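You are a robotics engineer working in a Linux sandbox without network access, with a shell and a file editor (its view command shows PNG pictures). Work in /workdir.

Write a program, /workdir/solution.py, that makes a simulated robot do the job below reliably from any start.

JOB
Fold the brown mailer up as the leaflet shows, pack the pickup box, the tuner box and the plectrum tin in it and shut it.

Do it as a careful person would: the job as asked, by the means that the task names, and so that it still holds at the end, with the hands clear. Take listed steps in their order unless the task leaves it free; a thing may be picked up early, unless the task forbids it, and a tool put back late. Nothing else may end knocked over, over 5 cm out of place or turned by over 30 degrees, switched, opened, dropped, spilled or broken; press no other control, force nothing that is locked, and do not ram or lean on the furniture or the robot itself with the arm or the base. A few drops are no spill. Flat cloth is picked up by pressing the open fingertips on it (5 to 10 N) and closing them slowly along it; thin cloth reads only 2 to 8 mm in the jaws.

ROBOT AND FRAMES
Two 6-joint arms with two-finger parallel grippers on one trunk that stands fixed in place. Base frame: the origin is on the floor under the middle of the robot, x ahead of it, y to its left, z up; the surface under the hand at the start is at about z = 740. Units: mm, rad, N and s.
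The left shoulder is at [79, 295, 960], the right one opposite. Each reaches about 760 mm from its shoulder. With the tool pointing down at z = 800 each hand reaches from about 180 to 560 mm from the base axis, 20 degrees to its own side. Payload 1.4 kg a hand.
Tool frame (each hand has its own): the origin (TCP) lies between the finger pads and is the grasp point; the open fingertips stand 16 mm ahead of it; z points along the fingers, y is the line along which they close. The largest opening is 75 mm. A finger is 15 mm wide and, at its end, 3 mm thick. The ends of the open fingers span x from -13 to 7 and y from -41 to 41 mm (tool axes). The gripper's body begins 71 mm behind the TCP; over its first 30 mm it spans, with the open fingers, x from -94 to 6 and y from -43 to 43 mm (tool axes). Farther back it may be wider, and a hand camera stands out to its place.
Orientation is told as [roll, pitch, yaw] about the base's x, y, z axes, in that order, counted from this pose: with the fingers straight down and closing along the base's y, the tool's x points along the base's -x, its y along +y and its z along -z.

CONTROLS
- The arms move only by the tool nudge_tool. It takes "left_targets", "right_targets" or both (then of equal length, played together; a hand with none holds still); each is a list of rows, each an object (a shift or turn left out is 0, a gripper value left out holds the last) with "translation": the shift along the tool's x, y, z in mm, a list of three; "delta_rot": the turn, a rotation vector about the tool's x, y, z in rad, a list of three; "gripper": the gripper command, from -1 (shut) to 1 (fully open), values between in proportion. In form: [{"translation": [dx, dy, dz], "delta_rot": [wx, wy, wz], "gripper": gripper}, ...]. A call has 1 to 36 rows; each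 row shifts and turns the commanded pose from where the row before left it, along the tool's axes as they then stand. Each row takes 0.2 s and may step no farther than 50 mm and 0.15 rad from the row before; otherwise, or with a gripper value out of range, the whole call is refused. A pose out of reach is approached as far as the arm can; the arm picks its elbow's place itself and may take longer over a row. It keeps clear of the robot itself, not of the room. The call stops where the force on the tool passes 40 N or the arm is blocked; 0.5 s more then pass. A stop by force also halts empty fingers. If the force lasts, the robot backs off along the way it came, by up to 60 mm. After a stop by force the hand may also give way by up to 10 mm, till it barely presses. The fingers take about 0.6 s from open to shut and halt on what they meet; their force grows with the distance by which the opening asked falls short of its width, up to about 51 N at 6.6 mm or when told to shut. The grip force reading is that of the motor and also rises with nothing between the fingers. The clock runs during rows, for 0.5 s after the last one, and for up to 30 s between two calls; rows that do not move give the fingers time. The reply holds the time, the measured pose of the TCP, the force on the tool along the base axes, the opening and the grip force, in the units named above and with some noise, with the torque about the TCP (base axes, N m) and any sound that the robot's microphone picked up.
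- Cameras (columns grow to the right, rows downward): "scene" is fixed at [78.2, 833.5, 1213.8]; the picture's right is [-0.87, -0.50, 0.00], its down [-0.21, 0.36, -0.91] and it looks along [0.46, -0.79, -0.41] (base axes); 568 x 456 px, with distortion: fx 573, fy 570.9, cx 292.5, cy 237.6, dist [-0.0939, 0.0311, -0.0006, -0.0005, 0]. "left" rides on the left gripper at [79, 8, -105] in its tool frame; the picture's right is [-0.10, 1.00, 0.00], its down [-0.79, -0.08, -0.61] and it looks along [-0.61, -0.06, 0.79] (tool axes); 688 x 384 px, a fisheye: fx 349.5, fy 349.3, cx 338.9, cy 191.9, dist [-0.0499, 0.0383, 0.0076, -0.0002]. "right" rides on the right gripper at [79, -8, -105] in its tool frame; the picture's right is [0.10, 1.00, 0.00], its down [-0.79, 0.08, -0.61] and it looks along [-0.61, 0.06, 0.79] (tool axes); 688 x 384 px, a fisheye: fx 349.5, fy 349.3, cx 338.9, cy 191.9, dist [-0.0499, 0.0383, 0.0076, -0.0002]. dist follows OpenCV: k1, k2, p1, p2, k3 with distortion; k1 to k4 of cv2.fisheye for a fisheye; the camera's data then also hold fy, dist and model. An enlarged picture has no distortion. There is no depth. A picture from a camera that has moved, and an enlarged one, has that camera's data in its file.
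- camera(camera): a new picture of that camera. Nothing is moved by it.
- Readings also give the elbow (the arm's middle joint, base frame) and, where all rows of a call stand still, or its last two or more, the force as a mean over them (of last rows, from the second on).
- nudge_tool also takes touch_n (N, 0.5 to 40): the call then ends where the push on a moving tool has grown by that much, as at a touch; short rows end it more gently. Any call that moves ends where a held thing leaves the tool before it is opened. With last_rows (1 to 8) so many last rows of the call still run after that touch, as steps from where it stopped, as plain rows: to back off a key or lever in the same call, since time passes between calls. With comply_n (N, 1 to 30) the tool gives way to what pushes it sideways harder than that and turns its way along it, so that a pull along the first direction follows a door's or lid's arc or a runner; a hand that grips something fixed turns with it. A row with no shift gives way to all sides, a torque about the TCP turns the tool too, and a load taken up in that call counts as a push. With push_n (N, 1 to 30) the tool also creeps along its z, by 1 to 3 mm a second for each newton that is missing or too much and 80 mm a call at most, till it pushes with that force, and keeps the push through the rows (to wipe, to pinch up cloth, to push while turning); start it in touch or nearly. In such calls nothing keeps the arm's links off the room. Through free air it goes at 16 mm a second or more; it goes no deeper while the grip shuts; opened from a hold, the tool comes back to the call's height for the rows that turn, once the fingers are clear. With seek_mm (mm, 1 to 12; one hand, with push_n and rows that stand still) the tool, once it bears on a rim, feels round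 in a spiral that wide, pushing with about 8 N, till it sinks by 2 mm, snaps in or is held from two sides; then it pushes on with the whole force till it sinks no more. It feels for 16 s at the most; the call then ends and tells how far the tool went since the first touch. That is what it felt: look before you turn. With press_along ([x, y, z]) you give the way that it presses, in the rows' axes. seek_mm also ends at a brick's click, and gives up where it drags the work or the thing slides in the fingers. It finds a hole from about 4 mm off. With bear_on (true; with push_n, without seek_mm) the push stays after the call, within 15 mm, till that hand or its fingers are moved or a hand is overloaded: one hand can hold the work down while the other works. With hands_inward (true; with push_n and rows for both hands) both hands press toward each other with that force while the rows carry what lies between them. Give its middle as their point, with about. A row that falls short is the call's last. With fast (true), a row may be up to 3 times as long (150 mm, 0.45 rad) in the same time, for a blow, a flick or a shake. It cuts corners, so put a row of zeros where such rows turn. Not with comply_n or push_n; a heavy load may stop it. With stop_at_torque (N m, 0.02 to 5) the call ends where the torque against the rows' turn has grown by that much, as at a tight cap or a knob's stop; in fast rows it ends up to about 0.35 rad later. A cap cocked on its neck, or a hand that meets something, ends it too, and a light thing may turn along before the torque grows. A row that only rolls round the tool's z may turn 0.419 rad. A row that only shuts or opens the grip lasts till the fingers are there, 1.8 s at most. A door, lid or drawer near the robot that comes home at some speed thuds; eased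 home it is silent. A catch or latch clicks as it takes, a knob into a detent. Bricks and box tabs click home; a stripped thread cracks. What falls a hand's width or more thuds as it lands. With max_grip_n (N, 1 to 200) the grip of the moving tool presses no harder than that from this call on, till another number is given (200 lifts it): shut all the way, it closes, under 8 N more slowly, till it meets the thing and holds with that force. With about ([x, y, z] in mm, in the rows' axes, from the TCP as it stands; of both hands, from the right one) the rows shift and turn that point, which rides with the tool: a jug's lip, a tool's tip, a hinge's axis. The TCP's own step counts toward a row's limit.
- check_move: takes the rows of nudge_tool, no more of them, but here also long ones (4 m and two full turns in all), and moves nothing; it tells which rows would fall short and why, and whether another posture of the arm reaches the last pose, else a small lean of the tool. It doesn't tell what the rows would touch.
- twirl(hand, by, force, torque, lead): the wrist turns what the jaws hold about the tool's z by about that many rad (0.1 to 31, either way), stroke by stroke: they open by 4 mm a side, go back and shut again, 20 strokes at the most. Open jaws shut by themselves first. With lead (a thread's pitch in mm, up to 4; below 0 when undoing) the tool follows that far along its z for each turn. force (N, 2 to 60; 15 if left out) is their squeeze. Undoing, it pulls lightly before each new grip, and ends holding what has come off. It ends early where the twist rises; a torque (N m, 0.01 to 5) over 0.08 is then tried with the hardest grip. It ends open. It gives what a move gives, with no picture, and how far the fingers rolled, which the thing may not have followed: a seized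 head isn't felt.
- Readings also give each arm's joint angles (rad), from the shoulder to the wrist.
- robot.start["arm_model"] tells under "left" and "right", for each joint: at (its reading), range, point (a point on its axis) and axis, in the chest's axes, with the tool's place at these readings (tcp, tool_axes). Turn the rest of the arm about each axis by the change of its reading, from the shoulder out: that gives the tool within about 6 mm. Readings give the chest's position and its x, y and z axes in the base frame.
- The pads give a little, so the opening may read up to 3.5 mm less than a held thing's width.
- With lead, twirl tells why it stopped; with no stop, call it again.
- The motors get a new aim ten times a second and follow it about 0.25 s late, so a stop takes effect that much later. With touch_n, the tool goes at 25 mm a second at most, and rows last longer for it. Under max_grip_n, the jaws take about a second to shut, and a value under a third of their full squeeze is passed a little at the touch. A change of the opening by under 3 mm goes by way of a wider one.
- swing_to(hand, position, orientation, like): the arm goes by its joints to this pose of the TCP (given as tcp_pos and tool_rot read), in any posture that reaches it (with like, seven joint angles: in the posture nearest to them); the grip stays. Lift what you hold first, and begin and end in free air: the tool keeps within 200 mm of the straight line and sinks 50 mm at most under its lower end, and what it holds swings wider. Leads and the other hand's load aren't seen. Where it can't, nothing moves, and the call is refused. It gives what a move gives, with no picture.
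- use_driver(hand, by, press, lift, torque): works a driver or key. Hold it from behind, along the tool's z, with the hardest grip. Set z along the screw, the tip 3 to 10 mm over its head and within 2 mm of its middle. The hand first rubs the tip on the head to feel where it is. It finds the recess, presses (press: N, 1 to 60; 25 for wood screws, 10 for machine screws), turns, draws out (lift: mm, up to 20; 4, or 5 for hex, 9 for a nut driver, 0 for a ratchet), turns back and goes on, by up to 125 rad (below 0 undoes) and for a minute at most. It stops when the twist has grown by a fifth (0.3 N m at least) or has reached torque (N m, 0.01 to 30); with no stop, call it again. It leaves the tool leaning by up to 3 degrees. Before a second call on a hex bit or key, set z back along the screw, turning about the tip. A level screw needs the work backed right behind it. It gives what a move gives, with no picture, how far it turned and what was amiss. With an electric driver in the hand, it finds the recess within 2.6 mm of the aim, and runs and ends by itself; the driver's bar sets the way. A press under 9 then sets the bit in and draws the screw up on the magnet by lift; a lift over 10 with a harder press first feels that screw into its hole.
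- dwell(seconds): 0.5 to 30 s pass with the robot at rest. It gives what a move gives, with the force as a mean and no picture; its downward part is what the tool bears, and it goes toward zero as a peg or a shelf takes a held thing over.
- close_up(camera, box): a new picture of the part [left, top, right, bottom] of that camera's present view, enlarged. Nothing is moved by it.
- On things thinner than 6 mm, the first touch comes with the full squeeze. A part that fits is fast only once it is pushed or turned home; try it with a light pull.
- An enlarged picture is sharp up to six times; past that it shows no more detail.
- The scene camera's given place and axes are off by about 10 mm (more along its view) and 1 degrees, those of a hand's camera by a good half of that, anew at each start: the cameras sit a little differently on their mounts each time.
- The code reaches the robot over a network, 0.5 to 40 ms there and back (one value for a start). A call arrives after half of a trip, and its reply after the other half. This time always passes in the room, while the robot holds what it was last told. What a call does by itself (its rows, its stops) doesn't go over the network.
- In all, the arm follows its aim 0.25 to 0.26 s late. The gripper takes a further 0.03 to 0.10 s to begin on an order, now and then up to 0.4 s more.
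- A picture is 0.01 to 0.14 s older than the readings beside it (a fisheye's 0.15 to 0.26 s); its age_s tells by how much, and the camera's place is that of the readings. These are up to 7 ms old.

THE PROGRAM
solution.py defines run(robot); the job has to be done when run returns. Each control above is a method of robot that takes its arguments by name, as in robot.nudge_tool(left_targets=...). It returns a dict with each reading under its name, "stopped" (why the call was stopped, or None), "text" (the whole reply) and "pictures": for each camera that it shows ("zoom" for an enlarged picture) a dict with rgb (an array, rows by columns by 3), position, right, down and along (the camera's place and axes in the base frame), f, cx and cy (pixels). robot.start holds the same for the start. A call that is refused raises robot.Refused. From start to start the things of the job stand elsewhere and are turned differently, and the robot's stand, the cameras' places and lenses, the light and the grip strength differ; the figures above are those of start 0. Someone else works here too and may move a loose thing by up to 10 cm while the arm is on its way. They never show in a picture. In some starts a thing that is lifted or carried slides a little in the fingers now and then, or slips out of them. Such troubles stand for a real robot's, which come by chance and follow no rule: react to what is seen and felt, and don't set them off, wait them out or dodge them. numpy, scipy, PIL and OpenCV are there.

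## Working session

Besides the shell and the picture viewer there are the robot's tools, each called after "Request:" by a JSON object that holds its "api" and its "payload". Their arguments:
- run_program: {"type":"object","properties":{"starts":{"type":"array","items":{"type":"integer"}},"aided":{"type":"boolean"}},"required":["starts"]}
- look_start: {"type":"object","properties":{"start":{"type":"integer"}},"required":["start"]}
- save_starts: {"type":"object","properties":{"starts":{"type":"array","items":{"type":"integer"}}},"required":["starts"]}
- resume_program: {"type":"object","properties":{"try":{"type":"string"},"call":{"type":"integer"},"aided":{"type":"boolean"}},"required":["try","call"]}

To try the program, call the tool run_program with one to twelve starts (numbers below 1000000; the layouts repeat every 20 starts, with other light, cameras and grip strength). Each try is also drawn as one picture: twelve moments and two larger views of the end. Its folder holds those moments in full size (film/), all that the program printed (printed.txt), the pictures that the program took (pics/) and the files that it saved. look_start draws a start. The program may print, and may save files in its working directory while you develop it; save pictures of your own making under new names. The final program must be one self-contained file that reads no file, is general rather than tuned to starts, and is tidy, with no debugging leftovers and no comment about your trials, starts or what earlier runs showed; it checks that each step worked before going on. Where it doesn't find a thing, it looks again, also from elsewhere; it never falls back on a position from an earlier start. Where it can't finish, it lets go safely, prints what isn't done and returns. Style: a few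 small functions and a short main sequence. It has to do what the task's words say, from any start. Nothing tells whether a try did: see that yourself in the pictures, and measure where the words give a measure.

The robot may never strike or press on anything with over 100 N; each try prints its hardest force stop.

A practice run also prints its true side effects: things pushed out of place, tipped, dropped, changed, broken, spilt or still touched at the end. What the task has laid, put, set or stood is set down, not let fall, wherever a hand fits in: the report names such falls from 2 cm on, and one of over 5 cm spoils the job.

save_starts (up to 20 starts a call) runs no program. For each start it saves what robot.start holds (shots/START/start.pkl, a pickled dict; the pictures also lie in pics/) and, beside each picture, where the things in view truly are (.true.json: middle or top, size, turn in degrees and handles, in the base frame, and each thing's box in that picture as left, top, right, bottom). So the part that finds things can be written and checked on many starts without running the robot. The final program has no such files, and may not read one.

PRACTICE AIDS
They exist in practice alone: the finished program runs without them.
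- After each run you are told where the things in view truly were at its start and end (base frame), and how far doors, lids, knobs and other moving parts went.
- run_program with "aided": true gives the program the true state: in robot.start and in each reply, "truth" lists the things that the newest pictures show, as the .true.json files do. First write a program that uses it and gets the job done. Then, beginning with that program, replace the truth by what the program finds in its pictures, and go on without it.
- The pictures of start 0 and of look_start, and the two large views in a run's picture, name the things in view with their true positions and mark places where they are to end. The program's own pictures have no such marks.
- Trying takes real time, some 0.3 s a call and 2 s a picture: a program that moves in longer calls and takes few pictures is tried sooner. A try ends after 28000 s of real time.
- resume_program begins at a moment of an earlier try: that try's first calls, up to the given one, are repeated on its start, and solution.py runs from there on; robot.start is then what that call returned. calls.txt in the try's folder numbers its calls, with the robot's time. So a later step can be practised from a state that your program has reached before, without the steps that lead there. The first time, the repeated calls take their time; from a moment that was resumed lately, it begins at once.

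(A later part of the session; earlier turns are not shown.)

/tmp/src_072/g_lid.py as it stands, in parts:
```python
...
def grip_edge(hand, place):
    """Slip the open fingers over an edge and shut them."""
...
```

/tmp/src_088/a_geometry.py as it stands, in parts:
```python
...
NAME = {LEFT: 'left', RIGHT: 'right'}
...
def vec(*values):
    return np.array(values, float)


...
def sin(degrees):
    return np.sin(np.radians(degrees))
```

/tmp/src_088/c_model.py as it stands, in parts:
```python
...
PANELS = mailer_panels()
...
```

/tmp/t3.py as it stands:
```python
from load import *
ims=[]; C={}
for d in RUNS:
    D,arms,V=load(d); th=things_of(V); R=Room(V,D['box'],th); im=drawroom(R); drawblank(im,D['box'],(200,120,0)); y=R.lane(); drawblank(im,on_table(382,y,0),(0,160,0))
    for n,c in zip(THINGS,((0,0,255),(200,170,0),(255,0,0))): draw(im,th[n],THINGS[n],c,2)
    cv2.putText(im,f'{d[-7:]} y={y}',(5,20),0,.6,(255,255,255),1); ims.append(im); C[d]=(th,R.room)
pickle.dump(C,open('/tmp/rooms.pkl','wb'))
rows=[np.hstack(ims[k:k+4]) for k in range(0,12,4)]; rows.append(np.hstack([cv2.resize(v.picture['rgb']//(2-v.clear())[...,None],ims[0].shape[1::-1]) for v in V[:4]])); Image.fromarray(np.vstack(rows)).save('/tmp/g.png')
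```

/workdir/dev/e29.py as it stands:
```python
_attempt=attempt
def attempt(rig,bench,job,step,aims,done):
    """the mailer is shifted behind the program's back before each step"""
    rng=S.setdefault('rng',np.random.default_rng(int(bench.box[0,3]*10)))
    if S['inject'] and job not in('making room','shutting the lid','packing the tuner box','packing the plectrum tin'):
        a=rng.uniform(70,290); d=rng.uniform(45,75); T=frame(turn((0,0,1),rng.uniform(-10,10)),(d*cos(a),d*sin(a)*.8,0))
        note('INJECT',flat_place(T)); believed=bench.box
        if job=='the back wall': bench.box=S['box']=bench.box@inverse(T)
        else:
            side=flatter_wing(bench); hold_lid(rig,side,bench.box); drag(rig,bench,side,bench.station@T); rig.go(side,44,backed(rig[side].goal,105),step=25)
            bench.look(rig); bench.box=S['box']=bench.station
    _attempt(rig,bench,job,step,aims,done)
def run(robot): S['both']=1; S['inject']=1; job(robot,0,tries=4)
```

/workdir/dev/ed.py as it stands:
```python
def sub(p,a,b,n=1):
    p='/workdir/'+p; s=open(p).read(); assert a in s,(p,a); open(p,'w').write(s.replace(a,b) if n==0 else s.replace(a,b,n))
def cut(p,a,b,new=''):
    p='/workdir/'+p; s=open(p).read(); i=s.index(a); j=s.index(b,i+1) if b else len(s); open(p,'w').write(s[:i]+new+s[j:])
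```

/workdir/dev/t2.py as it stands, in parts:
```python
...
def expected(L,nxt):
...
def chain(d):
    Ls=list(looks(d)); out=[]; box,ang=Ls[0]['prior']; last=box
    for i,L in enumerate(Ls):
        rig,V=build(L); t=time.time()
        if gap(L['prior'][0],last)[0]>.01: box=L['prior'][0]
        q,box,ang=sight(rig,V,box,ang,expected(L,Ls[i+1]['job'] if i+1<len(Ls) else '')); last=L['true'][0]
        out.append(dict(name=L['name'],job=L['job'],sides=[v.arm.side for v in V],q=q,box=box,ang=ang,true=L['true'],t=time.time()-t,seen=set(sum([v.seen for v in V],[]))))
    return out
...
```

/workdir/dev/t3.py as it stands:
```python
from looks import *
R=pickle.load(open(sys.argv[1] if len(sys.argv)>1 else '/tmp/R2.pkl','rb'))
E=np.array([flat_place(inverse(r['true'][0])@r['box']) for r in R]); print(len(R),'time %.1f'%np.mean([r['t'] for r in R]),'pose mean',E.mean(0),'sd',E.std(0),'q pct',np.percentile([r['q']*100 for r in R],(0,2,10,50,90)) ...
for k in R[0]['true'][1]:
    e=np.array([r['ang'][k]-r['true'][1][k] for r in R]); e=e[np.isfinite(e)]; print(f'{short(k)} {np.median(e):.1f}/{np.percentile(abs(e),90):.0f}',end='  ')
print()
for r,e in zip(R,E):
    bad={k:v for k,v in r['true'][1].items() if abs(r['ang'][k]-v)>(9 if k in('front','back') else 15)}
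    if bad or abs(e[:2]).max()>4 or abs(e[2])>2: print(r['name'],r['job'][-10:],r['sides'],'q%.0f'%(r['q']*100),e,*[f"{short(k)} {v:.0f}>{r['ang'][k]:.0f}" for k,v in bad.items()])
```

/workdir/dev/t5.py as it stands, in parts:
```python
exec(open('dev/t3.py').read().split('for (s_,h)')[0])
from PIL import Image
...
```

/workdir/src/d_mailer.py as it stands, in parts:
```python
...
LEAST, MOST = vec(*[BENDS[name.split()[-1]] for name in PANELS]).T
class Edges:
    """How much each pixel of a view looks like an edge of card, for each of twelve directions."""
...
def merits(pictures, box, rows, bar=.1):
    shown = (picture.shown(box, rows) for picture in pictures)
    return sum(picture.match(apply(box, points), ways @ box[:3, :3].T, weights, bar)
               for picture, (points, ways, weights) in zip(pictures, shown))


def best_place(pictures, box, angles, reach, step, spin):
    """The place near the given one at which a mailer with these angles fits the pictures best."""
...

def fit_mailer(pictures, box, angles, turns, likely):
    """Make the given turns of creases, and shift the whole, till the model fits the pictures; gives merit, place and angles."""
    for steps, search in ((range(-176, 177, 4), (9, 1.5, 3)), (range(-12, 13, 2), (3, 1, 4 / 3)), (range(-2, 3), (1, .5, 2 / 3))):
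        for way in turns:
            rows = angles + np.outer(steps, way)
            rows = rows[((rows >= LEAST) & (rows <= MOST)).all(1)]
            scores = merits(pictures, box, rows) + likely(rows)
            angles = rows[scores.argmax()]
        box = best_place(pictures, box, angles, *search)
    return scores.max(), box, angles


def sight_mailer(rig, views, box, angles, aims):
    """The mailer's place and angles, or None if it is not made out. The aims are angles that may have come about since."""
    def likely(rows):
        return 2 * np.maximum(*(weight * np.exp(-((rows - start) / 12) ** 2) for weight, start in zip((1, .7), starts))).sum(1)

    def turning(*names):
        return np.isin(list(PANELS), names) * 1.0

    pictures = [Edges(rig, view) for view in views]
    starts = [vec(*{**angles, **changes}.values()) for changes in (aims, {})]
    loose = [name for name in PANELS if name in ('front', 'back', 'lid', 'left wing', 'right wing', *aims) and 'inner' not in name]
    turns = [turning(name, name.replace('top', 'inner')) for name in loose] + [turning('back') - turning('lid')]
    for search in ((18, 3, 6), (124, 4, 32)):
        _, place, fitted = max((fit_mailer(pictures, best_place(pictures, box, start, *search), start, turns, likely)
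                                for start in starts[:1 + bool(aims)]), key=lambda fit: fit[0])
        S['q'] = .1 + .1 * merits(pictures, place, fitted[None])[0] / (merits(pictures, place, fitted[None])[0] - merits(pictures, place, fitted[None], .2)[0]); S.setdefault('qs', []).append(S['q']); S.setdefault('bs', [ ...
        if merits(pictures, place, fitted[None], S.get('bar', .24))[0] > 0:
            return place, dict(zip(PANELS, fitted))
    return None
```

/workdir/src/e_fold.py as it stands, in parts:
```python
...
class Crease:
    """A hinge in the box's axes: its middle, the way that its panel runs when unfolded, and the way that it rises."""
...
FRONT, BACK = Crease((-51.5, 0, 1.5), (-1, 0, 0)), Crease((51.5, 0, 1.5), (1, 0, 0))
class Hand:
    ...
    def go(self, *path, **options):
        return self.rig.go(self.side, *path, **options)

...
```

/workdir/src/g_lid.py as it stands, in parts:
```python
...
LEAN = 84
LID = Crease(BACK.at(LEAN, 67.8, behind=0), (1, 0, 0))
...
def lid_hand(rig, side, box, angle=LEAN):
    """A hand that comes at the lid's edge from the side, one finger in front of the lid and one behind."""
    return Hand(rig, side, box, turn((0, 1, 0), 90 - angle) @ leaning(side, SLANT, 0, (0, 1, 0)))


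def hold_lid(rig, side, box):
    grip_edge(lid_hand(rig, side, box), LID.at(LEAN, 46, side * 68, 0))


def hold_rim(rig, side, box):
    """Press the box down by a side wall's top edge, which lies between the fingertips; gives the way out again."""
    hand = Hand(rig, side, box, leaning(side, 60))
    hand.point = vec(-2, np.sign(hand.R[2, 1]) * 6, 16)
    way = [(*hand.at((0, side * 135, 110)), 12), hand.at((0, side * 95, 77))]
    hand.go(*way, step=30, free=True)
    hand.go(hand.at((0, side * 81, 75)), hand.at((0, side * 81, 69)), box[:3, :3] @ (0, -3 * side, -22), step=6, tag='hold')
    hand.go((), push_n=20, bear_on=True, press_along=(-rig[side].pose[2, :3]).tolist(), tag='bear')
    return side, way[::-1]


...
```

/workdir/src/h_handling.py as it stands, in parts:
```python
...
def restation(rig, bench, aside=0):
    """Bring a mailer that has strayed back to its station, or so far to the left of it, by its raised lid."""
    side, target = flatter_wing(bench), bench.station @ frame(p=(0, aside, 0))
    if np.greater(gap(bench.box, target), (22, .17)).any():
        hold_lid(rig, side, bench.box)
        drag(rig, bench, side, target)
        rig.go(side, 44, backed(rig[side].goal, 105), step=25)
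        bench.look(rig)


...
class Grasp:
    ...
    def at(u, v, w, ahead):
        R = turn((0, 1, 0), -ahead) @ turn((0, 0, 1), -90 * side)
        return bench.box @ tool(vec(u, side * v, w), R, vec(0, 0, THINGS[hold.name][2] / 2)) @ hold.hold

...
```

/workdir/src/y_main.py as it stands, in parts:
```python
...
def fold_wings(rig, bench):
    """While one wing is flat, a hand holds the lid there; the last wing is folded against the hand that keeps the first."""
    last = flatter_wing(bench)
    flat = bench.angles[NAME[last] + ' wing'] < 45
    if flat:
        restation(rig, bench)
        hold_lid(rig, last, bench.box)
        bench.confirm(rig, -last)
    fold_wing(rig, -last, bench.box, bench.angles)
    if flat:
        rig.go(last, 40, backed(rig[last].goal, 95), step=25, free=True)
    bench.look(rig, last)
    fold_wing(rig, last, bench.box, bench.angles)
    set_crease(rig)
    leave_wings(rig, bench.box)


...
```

```bash
cd /workdir; for s in 5000 7008; do awk '/INJECT/,0' runs/089_start$s/log.txt | grep -vE "pic |^   (FAR|short)" | sed -E 's/ e-?[0-9]+,-?[0-9]+,-?[0-9]+//g' | cut -c1-175 | grep -E "INJECT|==|look|TROUBLE|hold|gripped|FAILED|STOP|dragged"; echo; done; cd dev; python3 t3.py | cut -c1-200 | head -30
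```

```text
INJECT [-55.  -12.3   6.9]
== the back wall 0 124.4
[90]hold l:156,52,2 F0,-0,20 w20 r:-42,-203,169 F1,1,0 w75 bm@378,131,742,-22,0
[93]look [377.2 128.1 -22.2] q12 q30 | err [ 1.4 -0.6  0.1]
TROUBLE the mailer is no longer where it was
[105]look [374.2 130.1 -22.2] q31 | err [-1.2  0.5  0.1]
== the back wall 1 180.7
[107]hold l:155,52,1 F0,0,22 w20 r:-10,-190,169 F-0,-1,-0 w75 
[110]look [374.2 130.1 -22.2] q32 | err [-1.2  0.5  0.1]
[123]look [373.2 131.1 -22.2] q32 rw=43 | err [-2.5  1.   0.1]
[124]dragged l:-141,124,168 F-0,0,-1 w75 r:197,-77,33 F-4,-3,1 w2 bm@358,92,744,-1,2 rlw=43
[127]look [354.   91.5   0. ] q29 | err [-2.   1.2  1.3]
[128]dragged l:-70,170,169 F0,-1,0 w75 r:162,-108,29 F3,0,-1 w2 bm@347,90,742,0,0
[131]look [342.5  89.5  -0.7] q30 l=0 lw=1 | err [-2.5  1.1 -0.3]
[133]hold l:-84,41,6 F-1,-0,16 w20 r:175,-104,28 F2,0,-1 w2 
[140]hold l:-28,30,4 F-0,-0,19 w20 r:172,-101,33 F-2,0,-0 w2 bm@342,93,741,0,0 bw=3 l=-3
[149]look [336.   92.5  -1.3] q32 f=14 b=41 l=-3 lw=-2 | err [-2.   2.1 -0. ]
[150]dragged l:-55,166,170 F-0,-0,-0 w75 r:176,-101,105 F-2,-1,0 w2 bm@385,93,744,0,1
[153]look [384.5  94.    0.7] q32 | err [1.5 2.9 1. ]
[159]look [377.   96.5  -1.3] q35 b=32 rw=24 | err [-1.   1.3 -0. ]
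[161]hold l:-36,-0,0 F-2,1,20 w0 r:-74,-173,169 F0,-1,-1 w75 
[164]look [377.   95.5  -1.3] q38 | err [-1.   0.3 -0. ]
[179]look [377.   96.   -1.3] q34 b=84 l=5 | err [-1.   0.8 -0. ] lbe:-12 rbe:-12
INJECT [-23.4  55.    1.2]
[181]gripped l:63,68,115 F0,1,-0 w2 r:-81,-171,170 F0,0,-0 w75 bm@380,97,742,-1,0 bw=84
[184]look [377.   95.   -1.3] q38 b=81 lw=4 | err [-1.  -0.2 -0. ] lbe:-12 rbe:-12
[185]dragged l:43,120,115 F1,-1,-1 w2 r:-81,-170,170 F1,1,-0 w75 bm@364,144,742,1,0
[188]look [360.1 143.    0.9] q37 | err [-1.1  0.8  0.2] lbe:-12 rbe:-12
[194]look [361.1 142.5   0.6] q32 lw=-1 | err [-0.1  0.3 -0.1] lbe:-12 rbe:-12
== the front wall 0 390.0
[196]hold l:22,10,2 F3,1,22 w0 r:-95,-115,170 F-0,0,-0 w75 bm@365,144,742,1,0 bw=61 rbe=-10 lbe=-10
[199]look [363.5 141.5   0.7] q19 q36 b=56 | err [ 0.2 -0.8 -0. ] lbe:-10 rbe:-10
TROUBLE the mailer is no longer where it was
[211]look [361.5 143.    0.7] q33 b=61 | err [-1.7  0.8 -0. ] lbe:-10 rbe:-10
== the front wall 1 439.7
[213]gripped l:63,67,113 F1,1,0 w0 r:-80,-172,173 F-1,-1,1 w75 bm@365,144,741,1,0
TROUBLE the card is not in the fingers
[225]look [361.5 143.    0.3] q34 | err [-1.7  0.8 -0.3] lbe:-10 rbe:-10
== the front wall 2 462.4
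[227]gripped l:64,68,113 F-0,0,0 w0 r:-77,-168,170 F0,0,0 w75 bm@365,144,741,0,0 bw=66
TROUBLE the card is not in the fingers
[239]look [361.5 143.    0.3] q34 | err [-1.8  0.7  0.7] lbe:-10 rbe:-10
== the front wall 3 485.0
[241]gripped l:62,68,113 F-0,-0,-0 w0 r:-77,-170,169 F-1,0,1 w75 bm@365,144,741,0,0
TROUBLE the card is not in the fingers
[253]look [361.5 143.    0. ] q34 | err [-1.8  0.7  0.3] lbe:-10 rbe:-10
FAILED it does not come out as it should 507.1

INJECT [-57.5  -7.5  -2.5]
== the back wall 0 144.5
   STOP None []
TROUBLE the right hand cannot reach [575.  61. 867.]
[115]look [377.4  99.8   1.3] q12 q31 | err [-0.1  1.   0.2]
== the back wall 1 157.8
[117]hold l:159,49,5 F-3,1,23 w20 r:-34,-156,170 F0,-1,-0 w73 
[120]look [377.4 100.3   1.3] q31 | err [-0.1  1.5  0.2]
[133]look [376.4 100.8   1.7] q36 rw=145 | err [-1.1  2.   0.5] rw:45
[134]dragged l:-77,170,167 F-0,-0,-0 w75 r:142,-150,28 F4,0,0 w2 bm@338,58,742,0,1
[137]look [343.   60.    0.7] q35 l=1 | err [-1.6  0.2  0.5] rw:44
[139]hold l:-83,39,7 F-2,0,19 w20 r:179,-107,27 F1,1,-1 w2 
[146]hold l:-25,29,4 F-2,1,24 w20 r:178,-108,31 F-1,0,-0 w2 bm@338,57,741,0,0 l=-4 bw=4
[155]look [341.5  60.5  -1. ] q35 f=15 b=41 | err [-1.1  1.7 -0.1] rw:43
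[156]dragged l:-60,167,169 F1,0,0 w75 r:172,-101,108 F-3,-1,0 w2 bm@374,59,744,-1,2 rlw=42
[159]look [382.5  63.    0.3] q33 | err [1.9 2.2 1.2] rw:42
[165]look [378.5  64.5  -1. ] q33 b=34 l=1 rw=21 | err [-0.1  1.6 -0.1]
[167]hold l:-33,4,3 F-1,1,19 w0 r:-79,-175,169 F-0,0,0 w75 
[170]look [377.5  62.5  -1. ] q31 | err [-1.1 -0.4 -0.1]
[185]look [377.5  64.5  -0.3] q34 b=85 l=3 | err [-1.1  0.6  0.5] lbe:-12 rbe:-12
INJECT [  1.1 -47.2   7.2]
[187]gripped l:64,68,116 F0,0,1 w2 r:-82,-172,170 F1,1,0 w75 bm@371,62,742,0,0 bw=84
[190]look [377.   64.   -0.3] q32 f=12 b=81 l=7 lw=1 rw=20 | err [-0.6  0.1 -0.5] lbe:-12 rbe:-12
[191]dragged l:61,24,115 F3,2,-0 w2 r:-85,-170,170 F1,0,-0 w75 bm@376,9,742,7,0
[194]look [381.6   9.8   7.2] q32 f=15 lw=6 | err [-1.3 -0.9  0. ] lbe:-12 rbe:-12
[200]look [382.1  10.3   7.2] q32 lw=0 rw=25 | err [-0.7 -0.5  0. ] lbe:-12 rbe:-12
== the front wall 0 386.3
[202]hold l:23,10,3 F0,1,25 w0 r:-84,-221,169 F0,1,-0 w75 bm@380,10,741,5,0 bw=72
[205]look [386.  12.   5.] q17 q32 b=70 rw=22 | err [-0.7  0.2 -0.1] lbe:-12 rbe:-12
TROUBLE the mailer is no longer where it was
[217]look [386.  13.   5.] q30 | err [-0.6  1.2 -0.1] lbe:-12 rbe:-12
== the front wall 1 435.1
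[219]gripped l:64,68,114 F-1,0,1 w2 r:-98,-164,172 F-0,0,1 w75 bm@377,1,742,4,0 llw=2 bw=82
[222]look [381.5   2.    4. ] q32 b=78 lw=7 | err [-2.3 -0.7 -0.1] lbe:-12 rbe:-12
[223]dragged l:76,130,114 F-2,-1,1 w2 r:-91,-153,169 F0,-1,1 w75 bm@379,51,742,3,0 llw=-2
[226]look [384.   52.5   3. ] q33 lw=4 | err [-1.6 -0.3 -0.1] lbe:-12 rbe:-12
[232]look [384.5  52.5   2.7] q33 l=3 lw=-1 | err [-1.1 -0.3 -0.5] lbe:-12 rbe:-12
[234]hold l:22,10,3 F1,2,26 w0 r:-91,-167,169 F0,0,0 w75 bm@379,51,741,3,0 bw=70
[237]look [384.5  52.5   2.7] q33 b=66 | err [-1.1 -0.3 -0.5] lbe:-12 rbe:-12
[250]look [386.  52.   3.] q32 f=82 | err [-0.6  0.2 -0.1] lbe:-12 rbe:-12
INJECT [17.9 40.6 -1.1]
[252]gripped l:63,69,113 F-0,0,-0 w0 r:-94,-163,170 F-1,1,0 w75 bm@385,52,741,-2,0
FAILED the card is not in the fingers 528.5

105 time 4.9 pose mean [-0.5 -0.2 -0.2] sd [1.  1.  0.5] q pct [ 8.9 24.7 30.5 34.1 37.6]
fr -0.1/3  ba -0.3/3  li 0.2/5  fl 0.0/1  lfe 2.1/10  lbe -0.4/16  lo -0.1/2  lt 0.0/4  li 0.0/2  lw -1.0/4  rfe 1.2/9  rbe -0.4/20  ro -0.5/3  rt 0.0/3  ri 0.0/2  rw -1.1/6  
088/1001:148  back wall [1] q36 [-1.1  0.9  0.7] rw 45>0
088/1001:152  back wall [1] q33 [-2.5  0.8  0.5] rw 42>0
088/1001:170  back wall [1] q34 [-1.1  1.7  0.5] rw 43>-1
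088/1001:174  back wall [1] q32 [1.9 1.5 0.8] rw 41>-1
088/319:156  back wall [1] q36 [-1.6  0.2 -0.3] rw 45>-4
088/319:160  back wall [1] q34 [-1.5 -0.1 -0.7] rw 43>-4
088/319:178  back wall [1] q37 [-0.5  0.4  0.3] rw 44>-4
088/319:182  back wall [1] q37 [2.  0.5 0.3] rw 42>-4
088/319:203  back wall [1, -1] q35 [-0.4 -0.5 -0.3] lbe -18>0
088/319:442 id's wings [1] q33 [ 0.1 -0.5 -0.3] rw 172>7
088/60011:112  back wall [-1] q36 [-2.5 -1.4 -0.7] lw 44>1
088/60011:130  back wall [-1] q38 [-2.1 -1.4 -0.3] lw 44>1
088/60011:134  back wall [-1] q39 [-1.  -0.5 -0.4] lw 43>1
088/60011:155  back wall [1, -1] q36 [-1.  -1.4 -0.7] lbe -22>0 rbe -28>0
088/60011:172 front wall [1, -1] q12 [-0.6 -1.1 -0.1] lbe -19>0 rbe -20>0
088/60011:179 front wall [1] q35 [ 0.7  0.7 -0.1] lbe -19>0 rbe -20>0
088/60011:183 front wall [1] q35 [ 0.1  1.  -0.1] lbe -19>0 rbe -20>0
088/60011:187 front wall [1, -1] q36 [-0.4 -0.  -0.4] lbe -19>0 rbe -20>0
088/60011:202 front wall [1, -1] q35 [-1.4 -0.5 -0.4] lbe -19>0 rbe -20>0
088/60011:209  left ears [1] q37 [-1.4  0.5 -0.4] lbe -19>0 rbe -20>0
088/60011:224  left ears [1, -1] q34 [-1.4 -1.  -0.4] rbe -20>0
088/60011:231 right ears [-1] q34 [-0.5 -2.  -0.1] rbe -20>0
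088/60011:424 id's wings [1] q32 [ 0.7 -2.1  0.3] rw 172>3
088/60011:458 ng the lid [-1] q25 [-0.4 -0.1 -1.1] ba 91>21 li 10>-10
088/800014:103  back wall [-1] q31 [-1.2 -0.7 -0.3] lw 45>1
088/800014:107  back wall [-1] q28 [ 1.2 -0.9 -1. ] lw 42>1
088/800014:150  back wall [1, -1] q30 [ 0.2 -0.4  0. ] lbe -25>0
088/800014:165 front wall [1, -1] q30 [ 0.6  0.1 -0.6] lbe -25>0 rbe -26>0
```

```bash
cd /workdir; dev/py - <<'E'
from ed import *
cut('src/g_lid.py','def hold_lid(','def hold_rim(','''def hold_lid(rig, side, box, angles):
    """Grip the lid's edge over a wing, wherever it leans, and stand it nearly upright."""
    lid, lean = Crease(BACK.at(angles['back'], 67.8, behind=0), (1, 0, 0)), angles['back'] + angles['lid']
    grip_edge(lid_hand(rig, side, box, lean), lid.at(lean, 46, side * 68, -25 * sin(angles[NAME[side] + ' wing'])), 66)
    rig.go(side, lid_hand(rig, side, box).at(LID.at(LEAN, 46, side * 68, 0)), step=15, tag='stood')


''')
sub('src/h_handling.py','hold_lid(rig, side, bench.box)','hold_lid(rig, side, bench.box, bench.angles)')
sub('src/y_main.py','hold_lid(rig, last, bench.box)','hold_lid(rig, last, bench.box, bench.angles)')
sub('dev/e29.py','hold_lid(rig,side,bench.box)','hold_lid(rig,side,bench.box,bench.angles)')
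cut('src/d_mailer.py','def fit_mailer(','    for search in ((18','''def fit_mailer(pictures, box, angles, turns, likely):
    """Make the given turns of creases, and shift the whole, till the model fits the pictures; gives merit, place and angles."""
    for steps, search in ((range(-176, 177, 4), (9, 1.5, 3)), (range(-12, 13, 2), (3, 1, 4 / 3)), (range(-2, 3), (1, .5, 2 / 3))):
        for way in turns:
            rows = angles + np.outer(steps, way)
            rows = rows[np.isfinite(likely(rows))]
            scores = merits(pictures, box, rows) + likely(rows)
            angles = rows[scores.argmax()]
        box = best_place(pictures, box, angles, *search)
    return scores.max(), box, angles


def sight_mailer(rig, views, box, angles, aims):
    """The mailer's place and angles, or None if it is not made out. The aims are angles that may have come about since."""
    def likely(rows):
        near = np.maximum(*(weight * np.exp(-((rows - start) / 12) ** 2) for weight, start in zip((1, .7), starts)))
        possible = (rows >= LEAST) & (rows <= MOST) & (abs(rows - starts[1]) <= 48 + 200 * turning(*aims))
        return np.where(possible, 2 * near, -np.inf).sum(1)

    def turning(*names):
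        return np.isin(list(PANELS), names) * 1.0

    pictures = [Edges(rig, view) for view in views]
    starts = [vec(*{**angles, **changes}.values()) for changes in (aims, {})]
    loose = [name for name in PANELS if name in ('front', 'back', 'lid', 'left wing', 'right wing', *aims) and 'inner' not in name]
    turns = [turning(name, name.replace('top', 'inner')) for name in loose] + [turning('back') - turning('lid')]
''')
sub('dev/t2.py',"expected(L,Ls[i+1]['job'] if i+1<len(Ls) else '')","L['aims']")
sub('dev/t3.py',"    bad={k:v for k,v in r['true'][1].items() if","    bad={k:v for k,v in r['true'][1].items() if not ('back ear' in k and v<0) and not ('wing' in k and len(r['sides'])==1 and (v>160 or 38<v<50)) and")
E
dev/mk.sh e29; export OMP_NUM_THREADS=1; cd dev; time python3 t2.py '088_start800014' '088_start1001' '088_start60011' '088_start40007' '089_start7008' '089_start5000'; python3 t3.py | cut -c1-200 | head -40
```

```text
146 time 4.0 pose mean [-0.5  0.1  0.1] sd [1.  1.  0.5] q pct [ 7.9 12.3 29.8 33.4 37. ]
fr -0.3/3  ba -1.0/3  li 1.0/5  fl -0.1/1  lfe 1.2/9  lbe -0.2/12  lo -0.2/2  lt 0.0/4  li 0.0/3  lw -0.8/5  rfe 0.0/5  rbe -0.1/12  ro -0.1/3  rt 0.0/2  ri 0.0/1  rw -1.1/6  
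088/40007:309  left side [1, -1] q34 [ 1.3 -0.9  0.8] lt 91>70 li 88>70
088/40007:334 pickup box [1, -1] q32 [0.8 0.5 0.1] lt 91>70 li 88>70
088/40007:359  tuner box [1, -1] q34 [ 0.8 -1.   0.1] lt 91>70 li 88>70
088/40007:394 ectrum tin [1, -1] q33 [ 0.8 -1.5 -0.2] lt 91>70 li 88>70
088/40007:429 ectrum tin [1, -1] q33 [ 0.3 -1.5 -0.2] lt 91>70 li 88>70
088/40007:436 id's wings [-1] q31 [-0.2 -0.5  0.8] lt 91>70 li 88>70
088/40007:447 id's wings [1] q30 [ 0.8 -1.9  0.8] lt 91>70 li 88>70
088/40007:459 id's wings [1, -1] q29 [-0.8 -0.5  0.8] lt 91>70 li 89>70
088/40007:467 ng the lid [-1] q31 [-1.3 -0.  -0.2] lt 92>70 li 88>70
088/40007:481 ng the lid [-1] q30 [-0.2 -0.5  0.8] lt 94>70 li 86>70
088/40007:501 ng the lid [1, -1] q37 [ 0.3 -1.4  0.8] lt 93>70 li 86>70
088/800014:224 right side [-1] q35 [-1.2  0.6  0.4] rw -69>-4
088/800014:252 right side [1, -1] q32 [ 0.8  1.5 -0.3] rw -69>-8
088/800014:260  left side [1] q35 [1.8 2.5 0.4] rw -69>-36
088/800014:267  left side [1] q36 [1.2 0.5 0.4] rw -69>-31
real	5m58.826s
user	5m38.412s
sys	3m17.467s
```

```bash
cd /workdir; grep -n "def hold_lid" -A6 src/g_lid.py; grep -n "possible" src/d_mailer.py; pgrep -fa "t2.py|dry.py"; dev/mk.sh e28; export OMP_NUM_THREADS=1; (python3 dev/dry.py 1 9 & python3 dev/dry.py 3 11 ; wait); dev/mk.sh e29; tail -3 solution.py | cut -c1-120
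```

```text
25:def hold_lid(rig, side, box, angles):
26-    """Grip the lid's edge over a wing, wherever it leans, and stand it nearly upright."""
27-    lid, lean = Crease(BACK.at(angles['back'], 67.8, behind=0), (1, 0, 0)), angles['back'] + angles['lid']
28-    grip_edge(lid_hand(rig, side, box, lean), lid.at(lean, 46, side * 68, -25 * sin(angles[NAME[side] + ' wing'])), 66)
29-    rig.go(side, lid_hand(rig, side, box).at(LID.at(LEAN, 46, side * 68, 0)), step=15, tag='stood')
30-
31-
114:        possible = (rows >= LEAST) & (rows <= MOST) & (abs(rows - starts[1]) <= 48 + 200 * turning(*aims))
115:        return np.where(possible, 2 * near, -np.inf).sum(1)
1 lane -35 t 850 calls 306 shutting the/bear:r6; shutting the/c126:r10
3 lane 20 t 848 calls 306 shutting the/c126:r10
11 lane 60 t 814 calls 281 the lid's/?:l14; the lid's/?:l10; shutting the/c126:r8
9 lane 75 t 834 calls 295 the right side/flat:r6; the right side/off:r5; the lid's/?:l14; the lid's/?:l10
            bench.look(rig); bench.box=S['box']=bench.station
    _attempt(rig,bench,job,step,aims,done)
def run(robot): S['both']=1; S['inject']=1; job(robot,0,tries=4)
```

Request:
{"api": "run_program", "payload": {"starts": [5000,6003,7008,8012], "aided": true}}

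```text
start 5000: the program ran to its end; ended at 506 s after 267 calls; force stops 0; side effects: none; picture: runs/090_start5000/film.png
truly, at the start (base frame, mm): brown mailer middle [378.0, 131.0, 741.0], turned -112.0 degrees; pickup box middle [510.0, 378.0, 749.0], turned -94.0 degrees; brown mailer inside top [382.0, 129.0, 743.0], turned -112.0 degrees; tuner box middle [480.0, -163.0, 748.0], turned -37.0 degrees; plectrum tin middle [357.0, -183.0, 748.0], turned -171.0 degrees; brown mailer right inner wall middle [304.0, -51.0, 741.0], turned to -0.0 degrees (shut 90.0, open 0.0); brown mailer right wall top middle [318.0, -17.0, 741.0], turned to -0.0 degrees (shut 90.0, open 0.0); brown mailer right outer wall middle [332.0, 17.0, 741.0], turned to 0.0 degrees (shut 90.0, open 0.0); brown mailer right front ear middle [260.0, 63.0, 741.0], turned to -0.0 degrees (shut 90.0, open 0.0); brown mailer right back ear middle [415.0, -1.0, 741.0], turned to 0.0 degrees (shut 90.0, open 0.0); brown mailer front wall middle [299.0, 163.0, 741.0], turned to 0.0 degrees (shut 90.0, open 0.0); brown mailer left front ear middle [341.0, 262.0, 741.0], turned to -0.0 degrees (shut 90.0, open 0.0); brown mailer right lid wing middle [496.0, -28.0, 741.0], turned to 0.0 degrees (shut 90.0, open 0.0); brown mailer left outer wall middle [425.0, 244.0, 741.0], turned to -0.0 degrees (shut 90.0, open 0.0); brown mailer back wall middle [457.0, 98.0, 741.0], turned to -0.0 degrees (shut 90.0, open 0.0); red plug middle [383.0, -275.0, 747.0], turned -90.0 degrees
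truly, at the end (base frame, mm): brown mailer middle [355.0, 62.0, 741.0], turned -103.0 degrees; pickup box middle [566.0, 362.0, 749.0], turned 179.0 degrees; brown mailer inside top [359.0, 61.0, 743.0], turned -103.0 degrees; tuner box middle [480.0, -163.0, 748.0], turned -37.0 degrees; brown mailer right lid wing middle [410.0, -53.0, 856.0], turned to 24.9 degrees (shut 90.0, open 0.0); brown mailer right inner wall middle [310.0, -129.0, 742.0], turned to -0.0 degrees (shut 90.0, open 0.0); brown mailer left front ear middle [299.0, 186.0, 749.0], turned to 1.1 degrees (shut 90.0, open 0.0); brown mailer right wall top middle [318.0, -93.0, 742.0], turned to -0.0 degrees (shut 90.0, open 0.0); brown mailer right outer wall middle [327.0, -57.0, 742.0], turned to 0.1 degrees (shut 90.0, open 0.0); brown mailer right back ear middle [395.0, -57.0, 771.0], turned to -11.6 degrees (shut 90.0, open 0.0); brown mailer right front ear middle [250.0, -23.0, 749.0], turned to 0.0 degrees (shut 90.0, open 0.0); brown mailer left wall top middle [392.0, 218.0, 742.0], turned to 0.1 degrees (shut 90.0, open 0.0); brown mailer left inner wall middle [400.0, 253.0, 742.0], turned to 0.0 degrees (shut 90.0, open 0.0); brown mailer left outer wall middle [383.0, 182.0, 742.0], turned to 0.1 degrees (shut 90.0, open 0.0); brown mailer left lid wing middle [466.0, 141.0, 852.0], turned to -1.5 degrees (shut 90.0, open 0.0); brown mailer lid middle [442.0, 42.0, 853.0], turned to 0.5 degrees (shut 90.0, open 0.0)
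truly, parts that move: brown mailer right inner wall turns from 90 (shut) to 0 (open) degrees: -0 at the start, -0 to -0 on the way, -0 at the end; brown mailer right wall top turns from 90 (shut) to 0 (open) degrees: -0 at the start, -0 to -0 on the way, -0 at the end; brown mailer right outer wall turns from 90 (shut) to 0 (open) degrees: 0 at the start, 0 to 0.7 on the way, 0.1 at the end; brown mailer right front ear turns from 90 (shut) to 0 (open) degrees: -0 at the start, -0 to -0 on the way, 0 at the end; brown mailer right back ear turns from 90 (shut) to 0 (open) degrees: 0 at the start, -25.1 to 0.1 on the way, -11.6 at the end; brown mailer front wall turns from 90 (shut) to 0 (open) degrees: 0 at the start, 0 to 15.8 on the way, 13.4 at the end; brown mailer left front ear turns from 90 (shut) to 0 (open) degrees: -0 at the start, -0 to 1.4 on the way, 1.1 at the end; brown mailer right lid wing turns from 90 (shut) to 0 (open) degrees: 0 at the start, 0 to 49.9 on the way, 24.9 at the end
Trouble with the back wall: the mailer is no longer where it was
Trouble with the front wall: the mailer is no longer where it was
Trouble with the front wall: the left hand cannot reach [479. 213. 899.]
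Trouble with the front wall: the left hand cannot reach [494. 210. 898.]
Trouble with the front wall: the left hand cannot reach [495. 210. 897.]

start 6003: the program ran to its end; ended at 1927 s after 917 calls; force stops 0; side effects: none; picture: runs/090_start6003/film.png
truly, at the start (base frame, mm): brown mailer middle [311.0, 18.0, 741.0], turned -112.0 degrees; pickup box middle [516.0, 202.0, 749.0], turned -166.0 degrees; brown mailer inside top [314.0, 17.0, 743.0], turned -112.0 degrees; tuner box middle [367.0, -304.0, 748.0], turned 29.0 degrees; plectrum tin middle [393.0, -217.0, 748.0], turned 9.0 degrees; brown mailer front wall middle [232.0, 50.0, 741.0], turned to 0.0 degrees (shut 90.0, open 0.0); brown mailer left front ear middle [273.0, 150.0, 741.0], turned to -0.0 degrees (shut 90.0, open 0.0); brown mailer left outer wall middle [357.0, 132.0, 741.0], turned to -0.0 degrees (shut 90.0, open 0.0); brown mailer right front ear middle [192.0, -50.0, 741.0], turned to -0.0 degrees (shut 90.0, open 0.0); brown mailer back wall middle [390.0, -14.0, 741.0], turned to -0.0 degrees (shut 90.0, open 0.0); brown mailer right outer wall middle [265.0, -95.0, 741.0], turned to -0.0 degrees (shut 90.0, open 0.0); brown mailer left wall top middle [371.0, 167.0, 741.0], turned to -0.0 degrees (shut 90.0, open 0.0); brown mailer right back ear middle [348.0, -113.0, 741.0], turned to 0.0 degrees (shut 90.0, open 0.0); brown mailer right inner wall middle [237.0, -163.0, 741.0], turned to -0.0 degrees (shut 90.0, open 0.0); brown mailer left back ear middle [429.0, 87.0, 741.0], turned to 0.0 degrees (shut 90.0, open 0.0); brown mailer right wall top middle [250.0, -130.0, 741.0], turned to -0.0 degrees (shut 90.0, open 0.0)
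truly, at the end (base frame, mm): brown mailer middle [396.0, 15.0, 741.0], turned -93.0 degrees; brown mailer left wall top middle [400.0, 100.0, 809.0], turned to 94.0 degrees (shut 90.0, open 0.0); brown mailer right wall top middle [391.0, -70.0, 810.0], turned to 88.9 degrees (shut 90.0, open 0.0); brown mailer left outer wall middle [400.0, 104.0, 776.0], turned to 89.6 degrees (shut 90.0, open 0.0); brown mailer right outer wall middle [391.0, -73.0, 776.0], turned to 89.6 degrees (shut 90.0, open 0.0); brown mailer left inner wall middle [400.0, 97.0, 776.0], turned to 85.3 degrees (shut 90.0, open 0.0); brown mailer left lid wing middle [401.0, 86.0, 783.0], turned to 103.3 degrees (shut 90.0, open 0.0); brown mailer right inner wall middle [391.0, -66.0, 777.0], turned to 90.5 degrees (shut 90.0, open 0.0); brown mailer right lid wing middle [394.0, -56.0, 783.0], turned to 103.2 degrees (shut 90.0, open 0.0); brown mailer lid middle [396.0, 15.0, 807.0], turned to 91.5 degrees (shut 90.0, open 0.0); brown mailer front wall middle [343.0, 18.0, 775.0], turned to 88.5 degrees (shut 90.0, open 0.0); brown mailer tuck flap middle [347.0, 18.0, 774.0], turned to 88.1 degrees (shut 90.0, open 0.0); brown mailer back wall middle [446.0, 13.0, 776.0], turned to 91.1 degrees (shut 90.0, open 0.0); red plug middle [383.0, -375.0, 747.0], turned -90.0 degrees; red patch lead middle [284.0, -405.0, 743.0]; red plug middle [383.0, -435.0, 747.0], turned -90.0 degrees
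truly, parts that move: brown mailer front wall turns from 90 (shut) to 0 (open) degrees: 0 at the start, 0 to 134.4 on the way, 88.5 at the end; brown mailer left front ear turns from 90 (shut) to 0 (open) degrees: -0 at the start, -0.3 to 158.1 on the way, 89.9 at the end; brown mailer left outer wall turns from 90 (shut) to 0 (open) degrees: -0 at the start, -0 to 90.4 on the way, 89.6 at the end; brown mailer right front ear turns from 90 (shut) to 0 (open) degrees: -0 at the start, -0.4 to 155.9 on the way, 89.4 at the end; brown mailer back wall turns from 90 (shut) to 0 (open) degrees: -0 at the start, -0.1 to 147.8 on the way, 91.1 at the end; brown mailer right outer wall turns from 90 (shut) to 0 (open) degrees: -0 at the start, -0 to 90.4 on the way, 89.6 at the end; brown mailer left wall top turns from 90 (shut) to 0 (open) degrees: -0 at the start, -0 to 97.6 on the way, 94 at the end; brown mailer right back ear turns from 90 (shut) to 0 (open) degrees: 0 at the start, -30.5 to 144 on the way, 89.5 at the end
Trouble with the back wall: the mailer is no longer where it was
Trouble with the front wall: the mailer is no longer where it was
Trouble with the left ears: the mailer is no longer where it was
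Trouble with the right ears: the mailer is no longer where it was
Trouble with the right side: the front wall is not in the fingers
Trouble with the left side: the front wall is not in the fingers
Trouble with packing the pickup box: the mailer is no longer where it was
Trouble with the lid's wings: the mailer is no longer where it was

start 7008: the program ran to its end; ended at 574 s after 318 calls; force stops 0; side effects: none; picture: runs/090_start7008/film.png
truly, at the start (base frame, mm): brown mailer middle [371.0, 98.0, 741.0], turned -89.0 degrees; pickup box middle [505.0, 267.0, 749.0], turned -151.0 degrees; brown mailer inside top [375.0, 98.0, 743.0], turned -89.0 degrees; tuner box middle [508.0, -139.0, 748.0], turned -100.0 degrees; plectrum tin middle [597.0, -168.0, 748.0], turned 74.0 degrees; brown mailer right inner wall middle [375.0, -99.0, 741.0], turned to -0.0 degrees (shut 90.0, open 0.0); brown mailer right wall top middle [375.0, -62.0, 741.0], turned to -0.0 degrees (shut 90.0, open 0.0); brown mailer right front ear middle [289.0, -12.0, 741.0], turned to -0.0 degrees (shut 90.0, open 0.0); brown mailer right outer wall middle [374.0, -25.0, 741.0], turned to -0.0 degrees (shut 90.0, open 0.0); brown mailer left front ear middle [285.0, 204.0, 741.0], turned to -0.0 degrees (shut 90.0, open 0.0); brown mailer front wall middle [286.0, 96.0, 741.0], turned to 0.0 degrees (shut 90.0, open 0.0); brown mailer left outer wall middle [369.0, 220.0, 741.0], turned to -0.0 degrees (shut 90.0, open 0.0); brown mailer right back ear middle [458.0, -8.0, 741.0], turned to 0.0 degrees (shut 90.0, open 0.0); red plug middle [383.0, -325.0, 747.0], turned -90.0 degrees; brown mailer left wall top middle [368.0, 258.0, 741.0], turned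 to -0.0 degrees (shut 90.0, open 0.0); red patch lead middle [284.0, -355.0, 743.0]
truly, at the end (base frame, mm): brown mailer middle [374.0, 93.0, 741.0], turned -86.0 degrees; pickup box middle [472.0, 254.0, 749.0], turned -178.0 degrees; brown mailer inside top [378.0, 94.0, 743.0], turned -86.0 degrees; tuner box middle [493.0, -181.0, 748.0], turned 180.0 degrees; brown mailer right front ear middle [298.0, -19.0, 750.0], turned to 1.1 degrees (shut 90.0, open 0.0); brown mailer left front ear middle [284.0, 196.0, 749.0], turned to 0.0 degrees (shut 90.0, open 0.0); brown mailer left lid wing middle [453.0, 200.0, 854.0], turned to 12.0 degrees (shut 90.0, open 0.0); brown mailer left inner wall middle [362.0, 289.0, 742.0], turned to -0.0 degrees (shut 90.0, open 0.0); brown mailer left wall top middle [364.0, 253.0, 742.0], turned to -0.0 degrees (shut 90.0, open 0.0); brown mailer left outer wall middle [366.0, 216.0, 742.0], turned to 0.5 degrees (shut 90.0, open 0.0); brown mailer right wall top middle [384.0, -66.0, 742.0], turned to -0.0 degrees (shut 90.0, open 0.0); brown mailer right inner wall middle [386.0, -103.0, 742.0], turned to -0.0 degrees (shut 90.0, open 0.0); brown mailer right outer wall middle [382.0, -29.0, 742.0], turned to 0.0 degrees (shut 90.0, open 0.0); brown mailer right lid wing middle [471.0, -3.0, 852.0], turned to 0.5 degrees (shut 90.0, open 0.0); brown mailer left back ear middle [435.0, 204.0, 771.0], turned to -21.0 degrees (shut 90.0, open 0.0); brown mailer right back ear middle [449.0, -8.0, 771.0], turned to -24.0 degrees (shut 90.0, open 0.0)
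truly, parts that move: brown mailer right inner wall turns from 90 (shut) to 0 (open) degrees: -0 at the start, -0 to -0 on the way, -0 at the end; brown mailer right wall top turns from 90 (shut) to 0 (open) degrees: -0 at the start, -0 to -0 on the way, -0 at the end; brown mailer right front ear turns from 90 (shut) to 0 (open) degrees: -0 at the start, -0 to 1.3 on the way, 1.1 at the end; brown mailer right outer wall turns from 90 (shut) to 0 (open) degrees: -0 at the start, -0 to 3.2 on the way, 0 at the end; brown mailer left front ear turns from 90 (shut) to 0 (open) degrees: -0 at the start, -0 to -0 on the way, 0 at the end; brown mailer front wall turns from 90 (shut) to 0 (open) degrees: 0 at the start, 0 to 15.8 on the way, 13.5 at the end; brown mailer left outer wall turns from 90 (shut) to 0 (open) degrees: -0 at the start, -0.6 to 1.4 on the way, 0.5 at the end; brown mailer right back ear turns from 90 (shut) to 0 (open) degrees: 0 at the start, -25.8 to 1.4 on the way, -24 at the end
Trouble with the back wall: the mailer is no longer where it was
Trouble with the back wall: a flat panel could not be lifted
Trouble with the front wall: the mailer is no longer where it was
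Trouble with the front wall: the left hand cannot reach [478. 281. 896.]
Trouble with the front wall: the left hand cannot reach [477. 281. 896.]
Trouble with the front wall: the left hand cannot reach [476. 280. 897.]

start 8012: the program ran to its end; ended at 551 s after 227 calls; force stops 0; side effects: none; picture: runs/090_start8012/film.png
truly, at the start (base frame, mm): brown mailer middle [317.0, -33.0, 741.0], turned -92.0 degrees; pickup box middle [497.0, 174.0, 749.0], turned -105.0 degrees; brown mailer inside top [321.0, -33.0, 743.0], turned -92.0 degrees; tuner box middle [376.0, -358.0, 748.0], turned -161.0 degrees; plectrum tin middle [565.0, -305.0, 748.0], turned -151.0 degrees; brown mailer front wall middle [231.0, -30.0, 741.0], turned to 0.0 degrees (shut 90.0, open 0.0); brown mailer left front ear middle [237.0, 78.0, 741.0], turned to -0.0 degrees (shut 90.0, open 0.0); brown mailer left outer wall middle [321.0, 89.0, 741.0], turned to -0.0 degrees (shut 90.0, open 0.0); brown mailer right inner wall middle [309.0, -229.0, 741.0], turned to -0.0 degrees (shut 90.0, open 0.0); brown mailer right wall top middle [310.0, -193.0, 741.0], turned to -0.0 degrees (shut 90.0, open 0.0); brown mailer left wall top middle [323.0, 127.0, 741.0], turned to -0.0 degrees (shut 90.0, open 0.0); brown mailer right outer wall middle [312.0, -156.0, 741.0], turned to -0.0 degrees (shut 90.0, open 0.0); brown mailer back wall middle [402.0, -37.0, 741.0], turned to -0.0 degrees (shut 90.0, open 0.0); brown mailer left back ear middle [405.0, 71.0, 741.0], turned to 0.0 degrees (shut 90.0, open 0.0); brown mailer right back ear middle [396.0, -144.0, 741.0], turned to 0.0 degrees (shut 90.0, open 0.0); brown mailer left inner wall middle [324.0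, 163.0, 741.0], turned to -0.0 degrees (shut 90.0, open 0.0)
truly, at the end (base frame, mm): brown mailer middle [372.0, -28.0, 791.0], turned -93.0 degrees; pickup box middle [501.0, 202.0, 749.0], turned 180.0 degrees; tuner box middle [376.0, -358.0, 748.0], turned -161.0 degrees; plectrum tin middle [565.0, -305.0, 748.0], turned -151.0 degrees; brown mailer right front ear middle [351.0, -135.0, 873.0], turned to -0.0 degrees (shut 90.0, open 0.0); brown mailer front wall middle [356.0, -27.0, 875.0], turned to 14.3 degrees (shut 90.0, open 0.0); brown mailer right outer wall middle [366.0, -150.0, 792.0], turned to 0.5 degrees (shut 90.0, open 0.0); brown mailer right wall top middle [365.0, -188.0, 792.0], turned to -0.0 degrees (shut 90.0, open 0.0); brown mailer right inner wall middle [363.0, -224.0, 792.0], turned to -0.0 degrees (shut 90.0, open 0.0); brown mailer right back ear middle [414.0, -138.0, 742.0], turned to -0.8 degrees (shut 90.0, open 0.0); brown mailer right lid wing middle [499.0, -134.0, 753.0], turned to 25.5 degrees (shut 90.0, open 0.0); brown mailer left inner wall middle [382.0, 168.0, 792.0], turned to -0.0 degrees (shut 90.0, open 0.0); teal t-shirt middle [321.0, 451.0, 784.0]; brown mailer left front ear middle [361.0, 80.0, 873.0], turned to 0.8 degrees (shut 90.0, open 0.0); brown mailer back wall middle [421.0, -30.0, 742.0], turned to 73.4 degrees (shut 90.0, open 0.0); brown mailer left wall top middle [380.0, 132.0, 792.0], turned to 0.1 degrees (shut 90.0, open 0.0)
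truly, parts that move: brown mailer front wall turns from 90 (shut) to 0 (open) degrees: 0 at the start, 0 to 16 on the way, 14.3 at the end; brown mailer left front ear turns from 90 (shut) to 0 (open) degrees: -0 at the start, -0 to 0.9 on the way, 0.8 at the end; brown mailer left outer wall turns from 90 (shut) to 0 (open) degrees: -0 at the start, -0 to 3.3 on the way, 0.6 at the end; brown mailer right inner wall turns from 90 (shut) to 0 (open) degrees: -0 at the start, -0 to -0 on the way, -0 at the end; brown mailer right wall top turns from 90 (shut) to 0 (open) degrees: -0 at the start, -0 to -0 on the way, -0 at the end; brown mailer left wall top turns from 90 (shut) to 0 (open) degrees: -0 at the start, -0 to 0.1 on the way, 0.1 at the end; brown mailer right outer wall turns from 90 (shut) to 0 (open) degrees: -0 at the start, -0 to 0.6 on the way, 0.5 at the end; brown mailer back wall turns from 90 (shut) to 0 (open) degrees: -0 at the start, -0 to 144.6 on the way, 73.4 at the end
Trouble with the back wall: the mailer is no longer where it was
Trouble with the front wall: the mailer is no longer where it was
```

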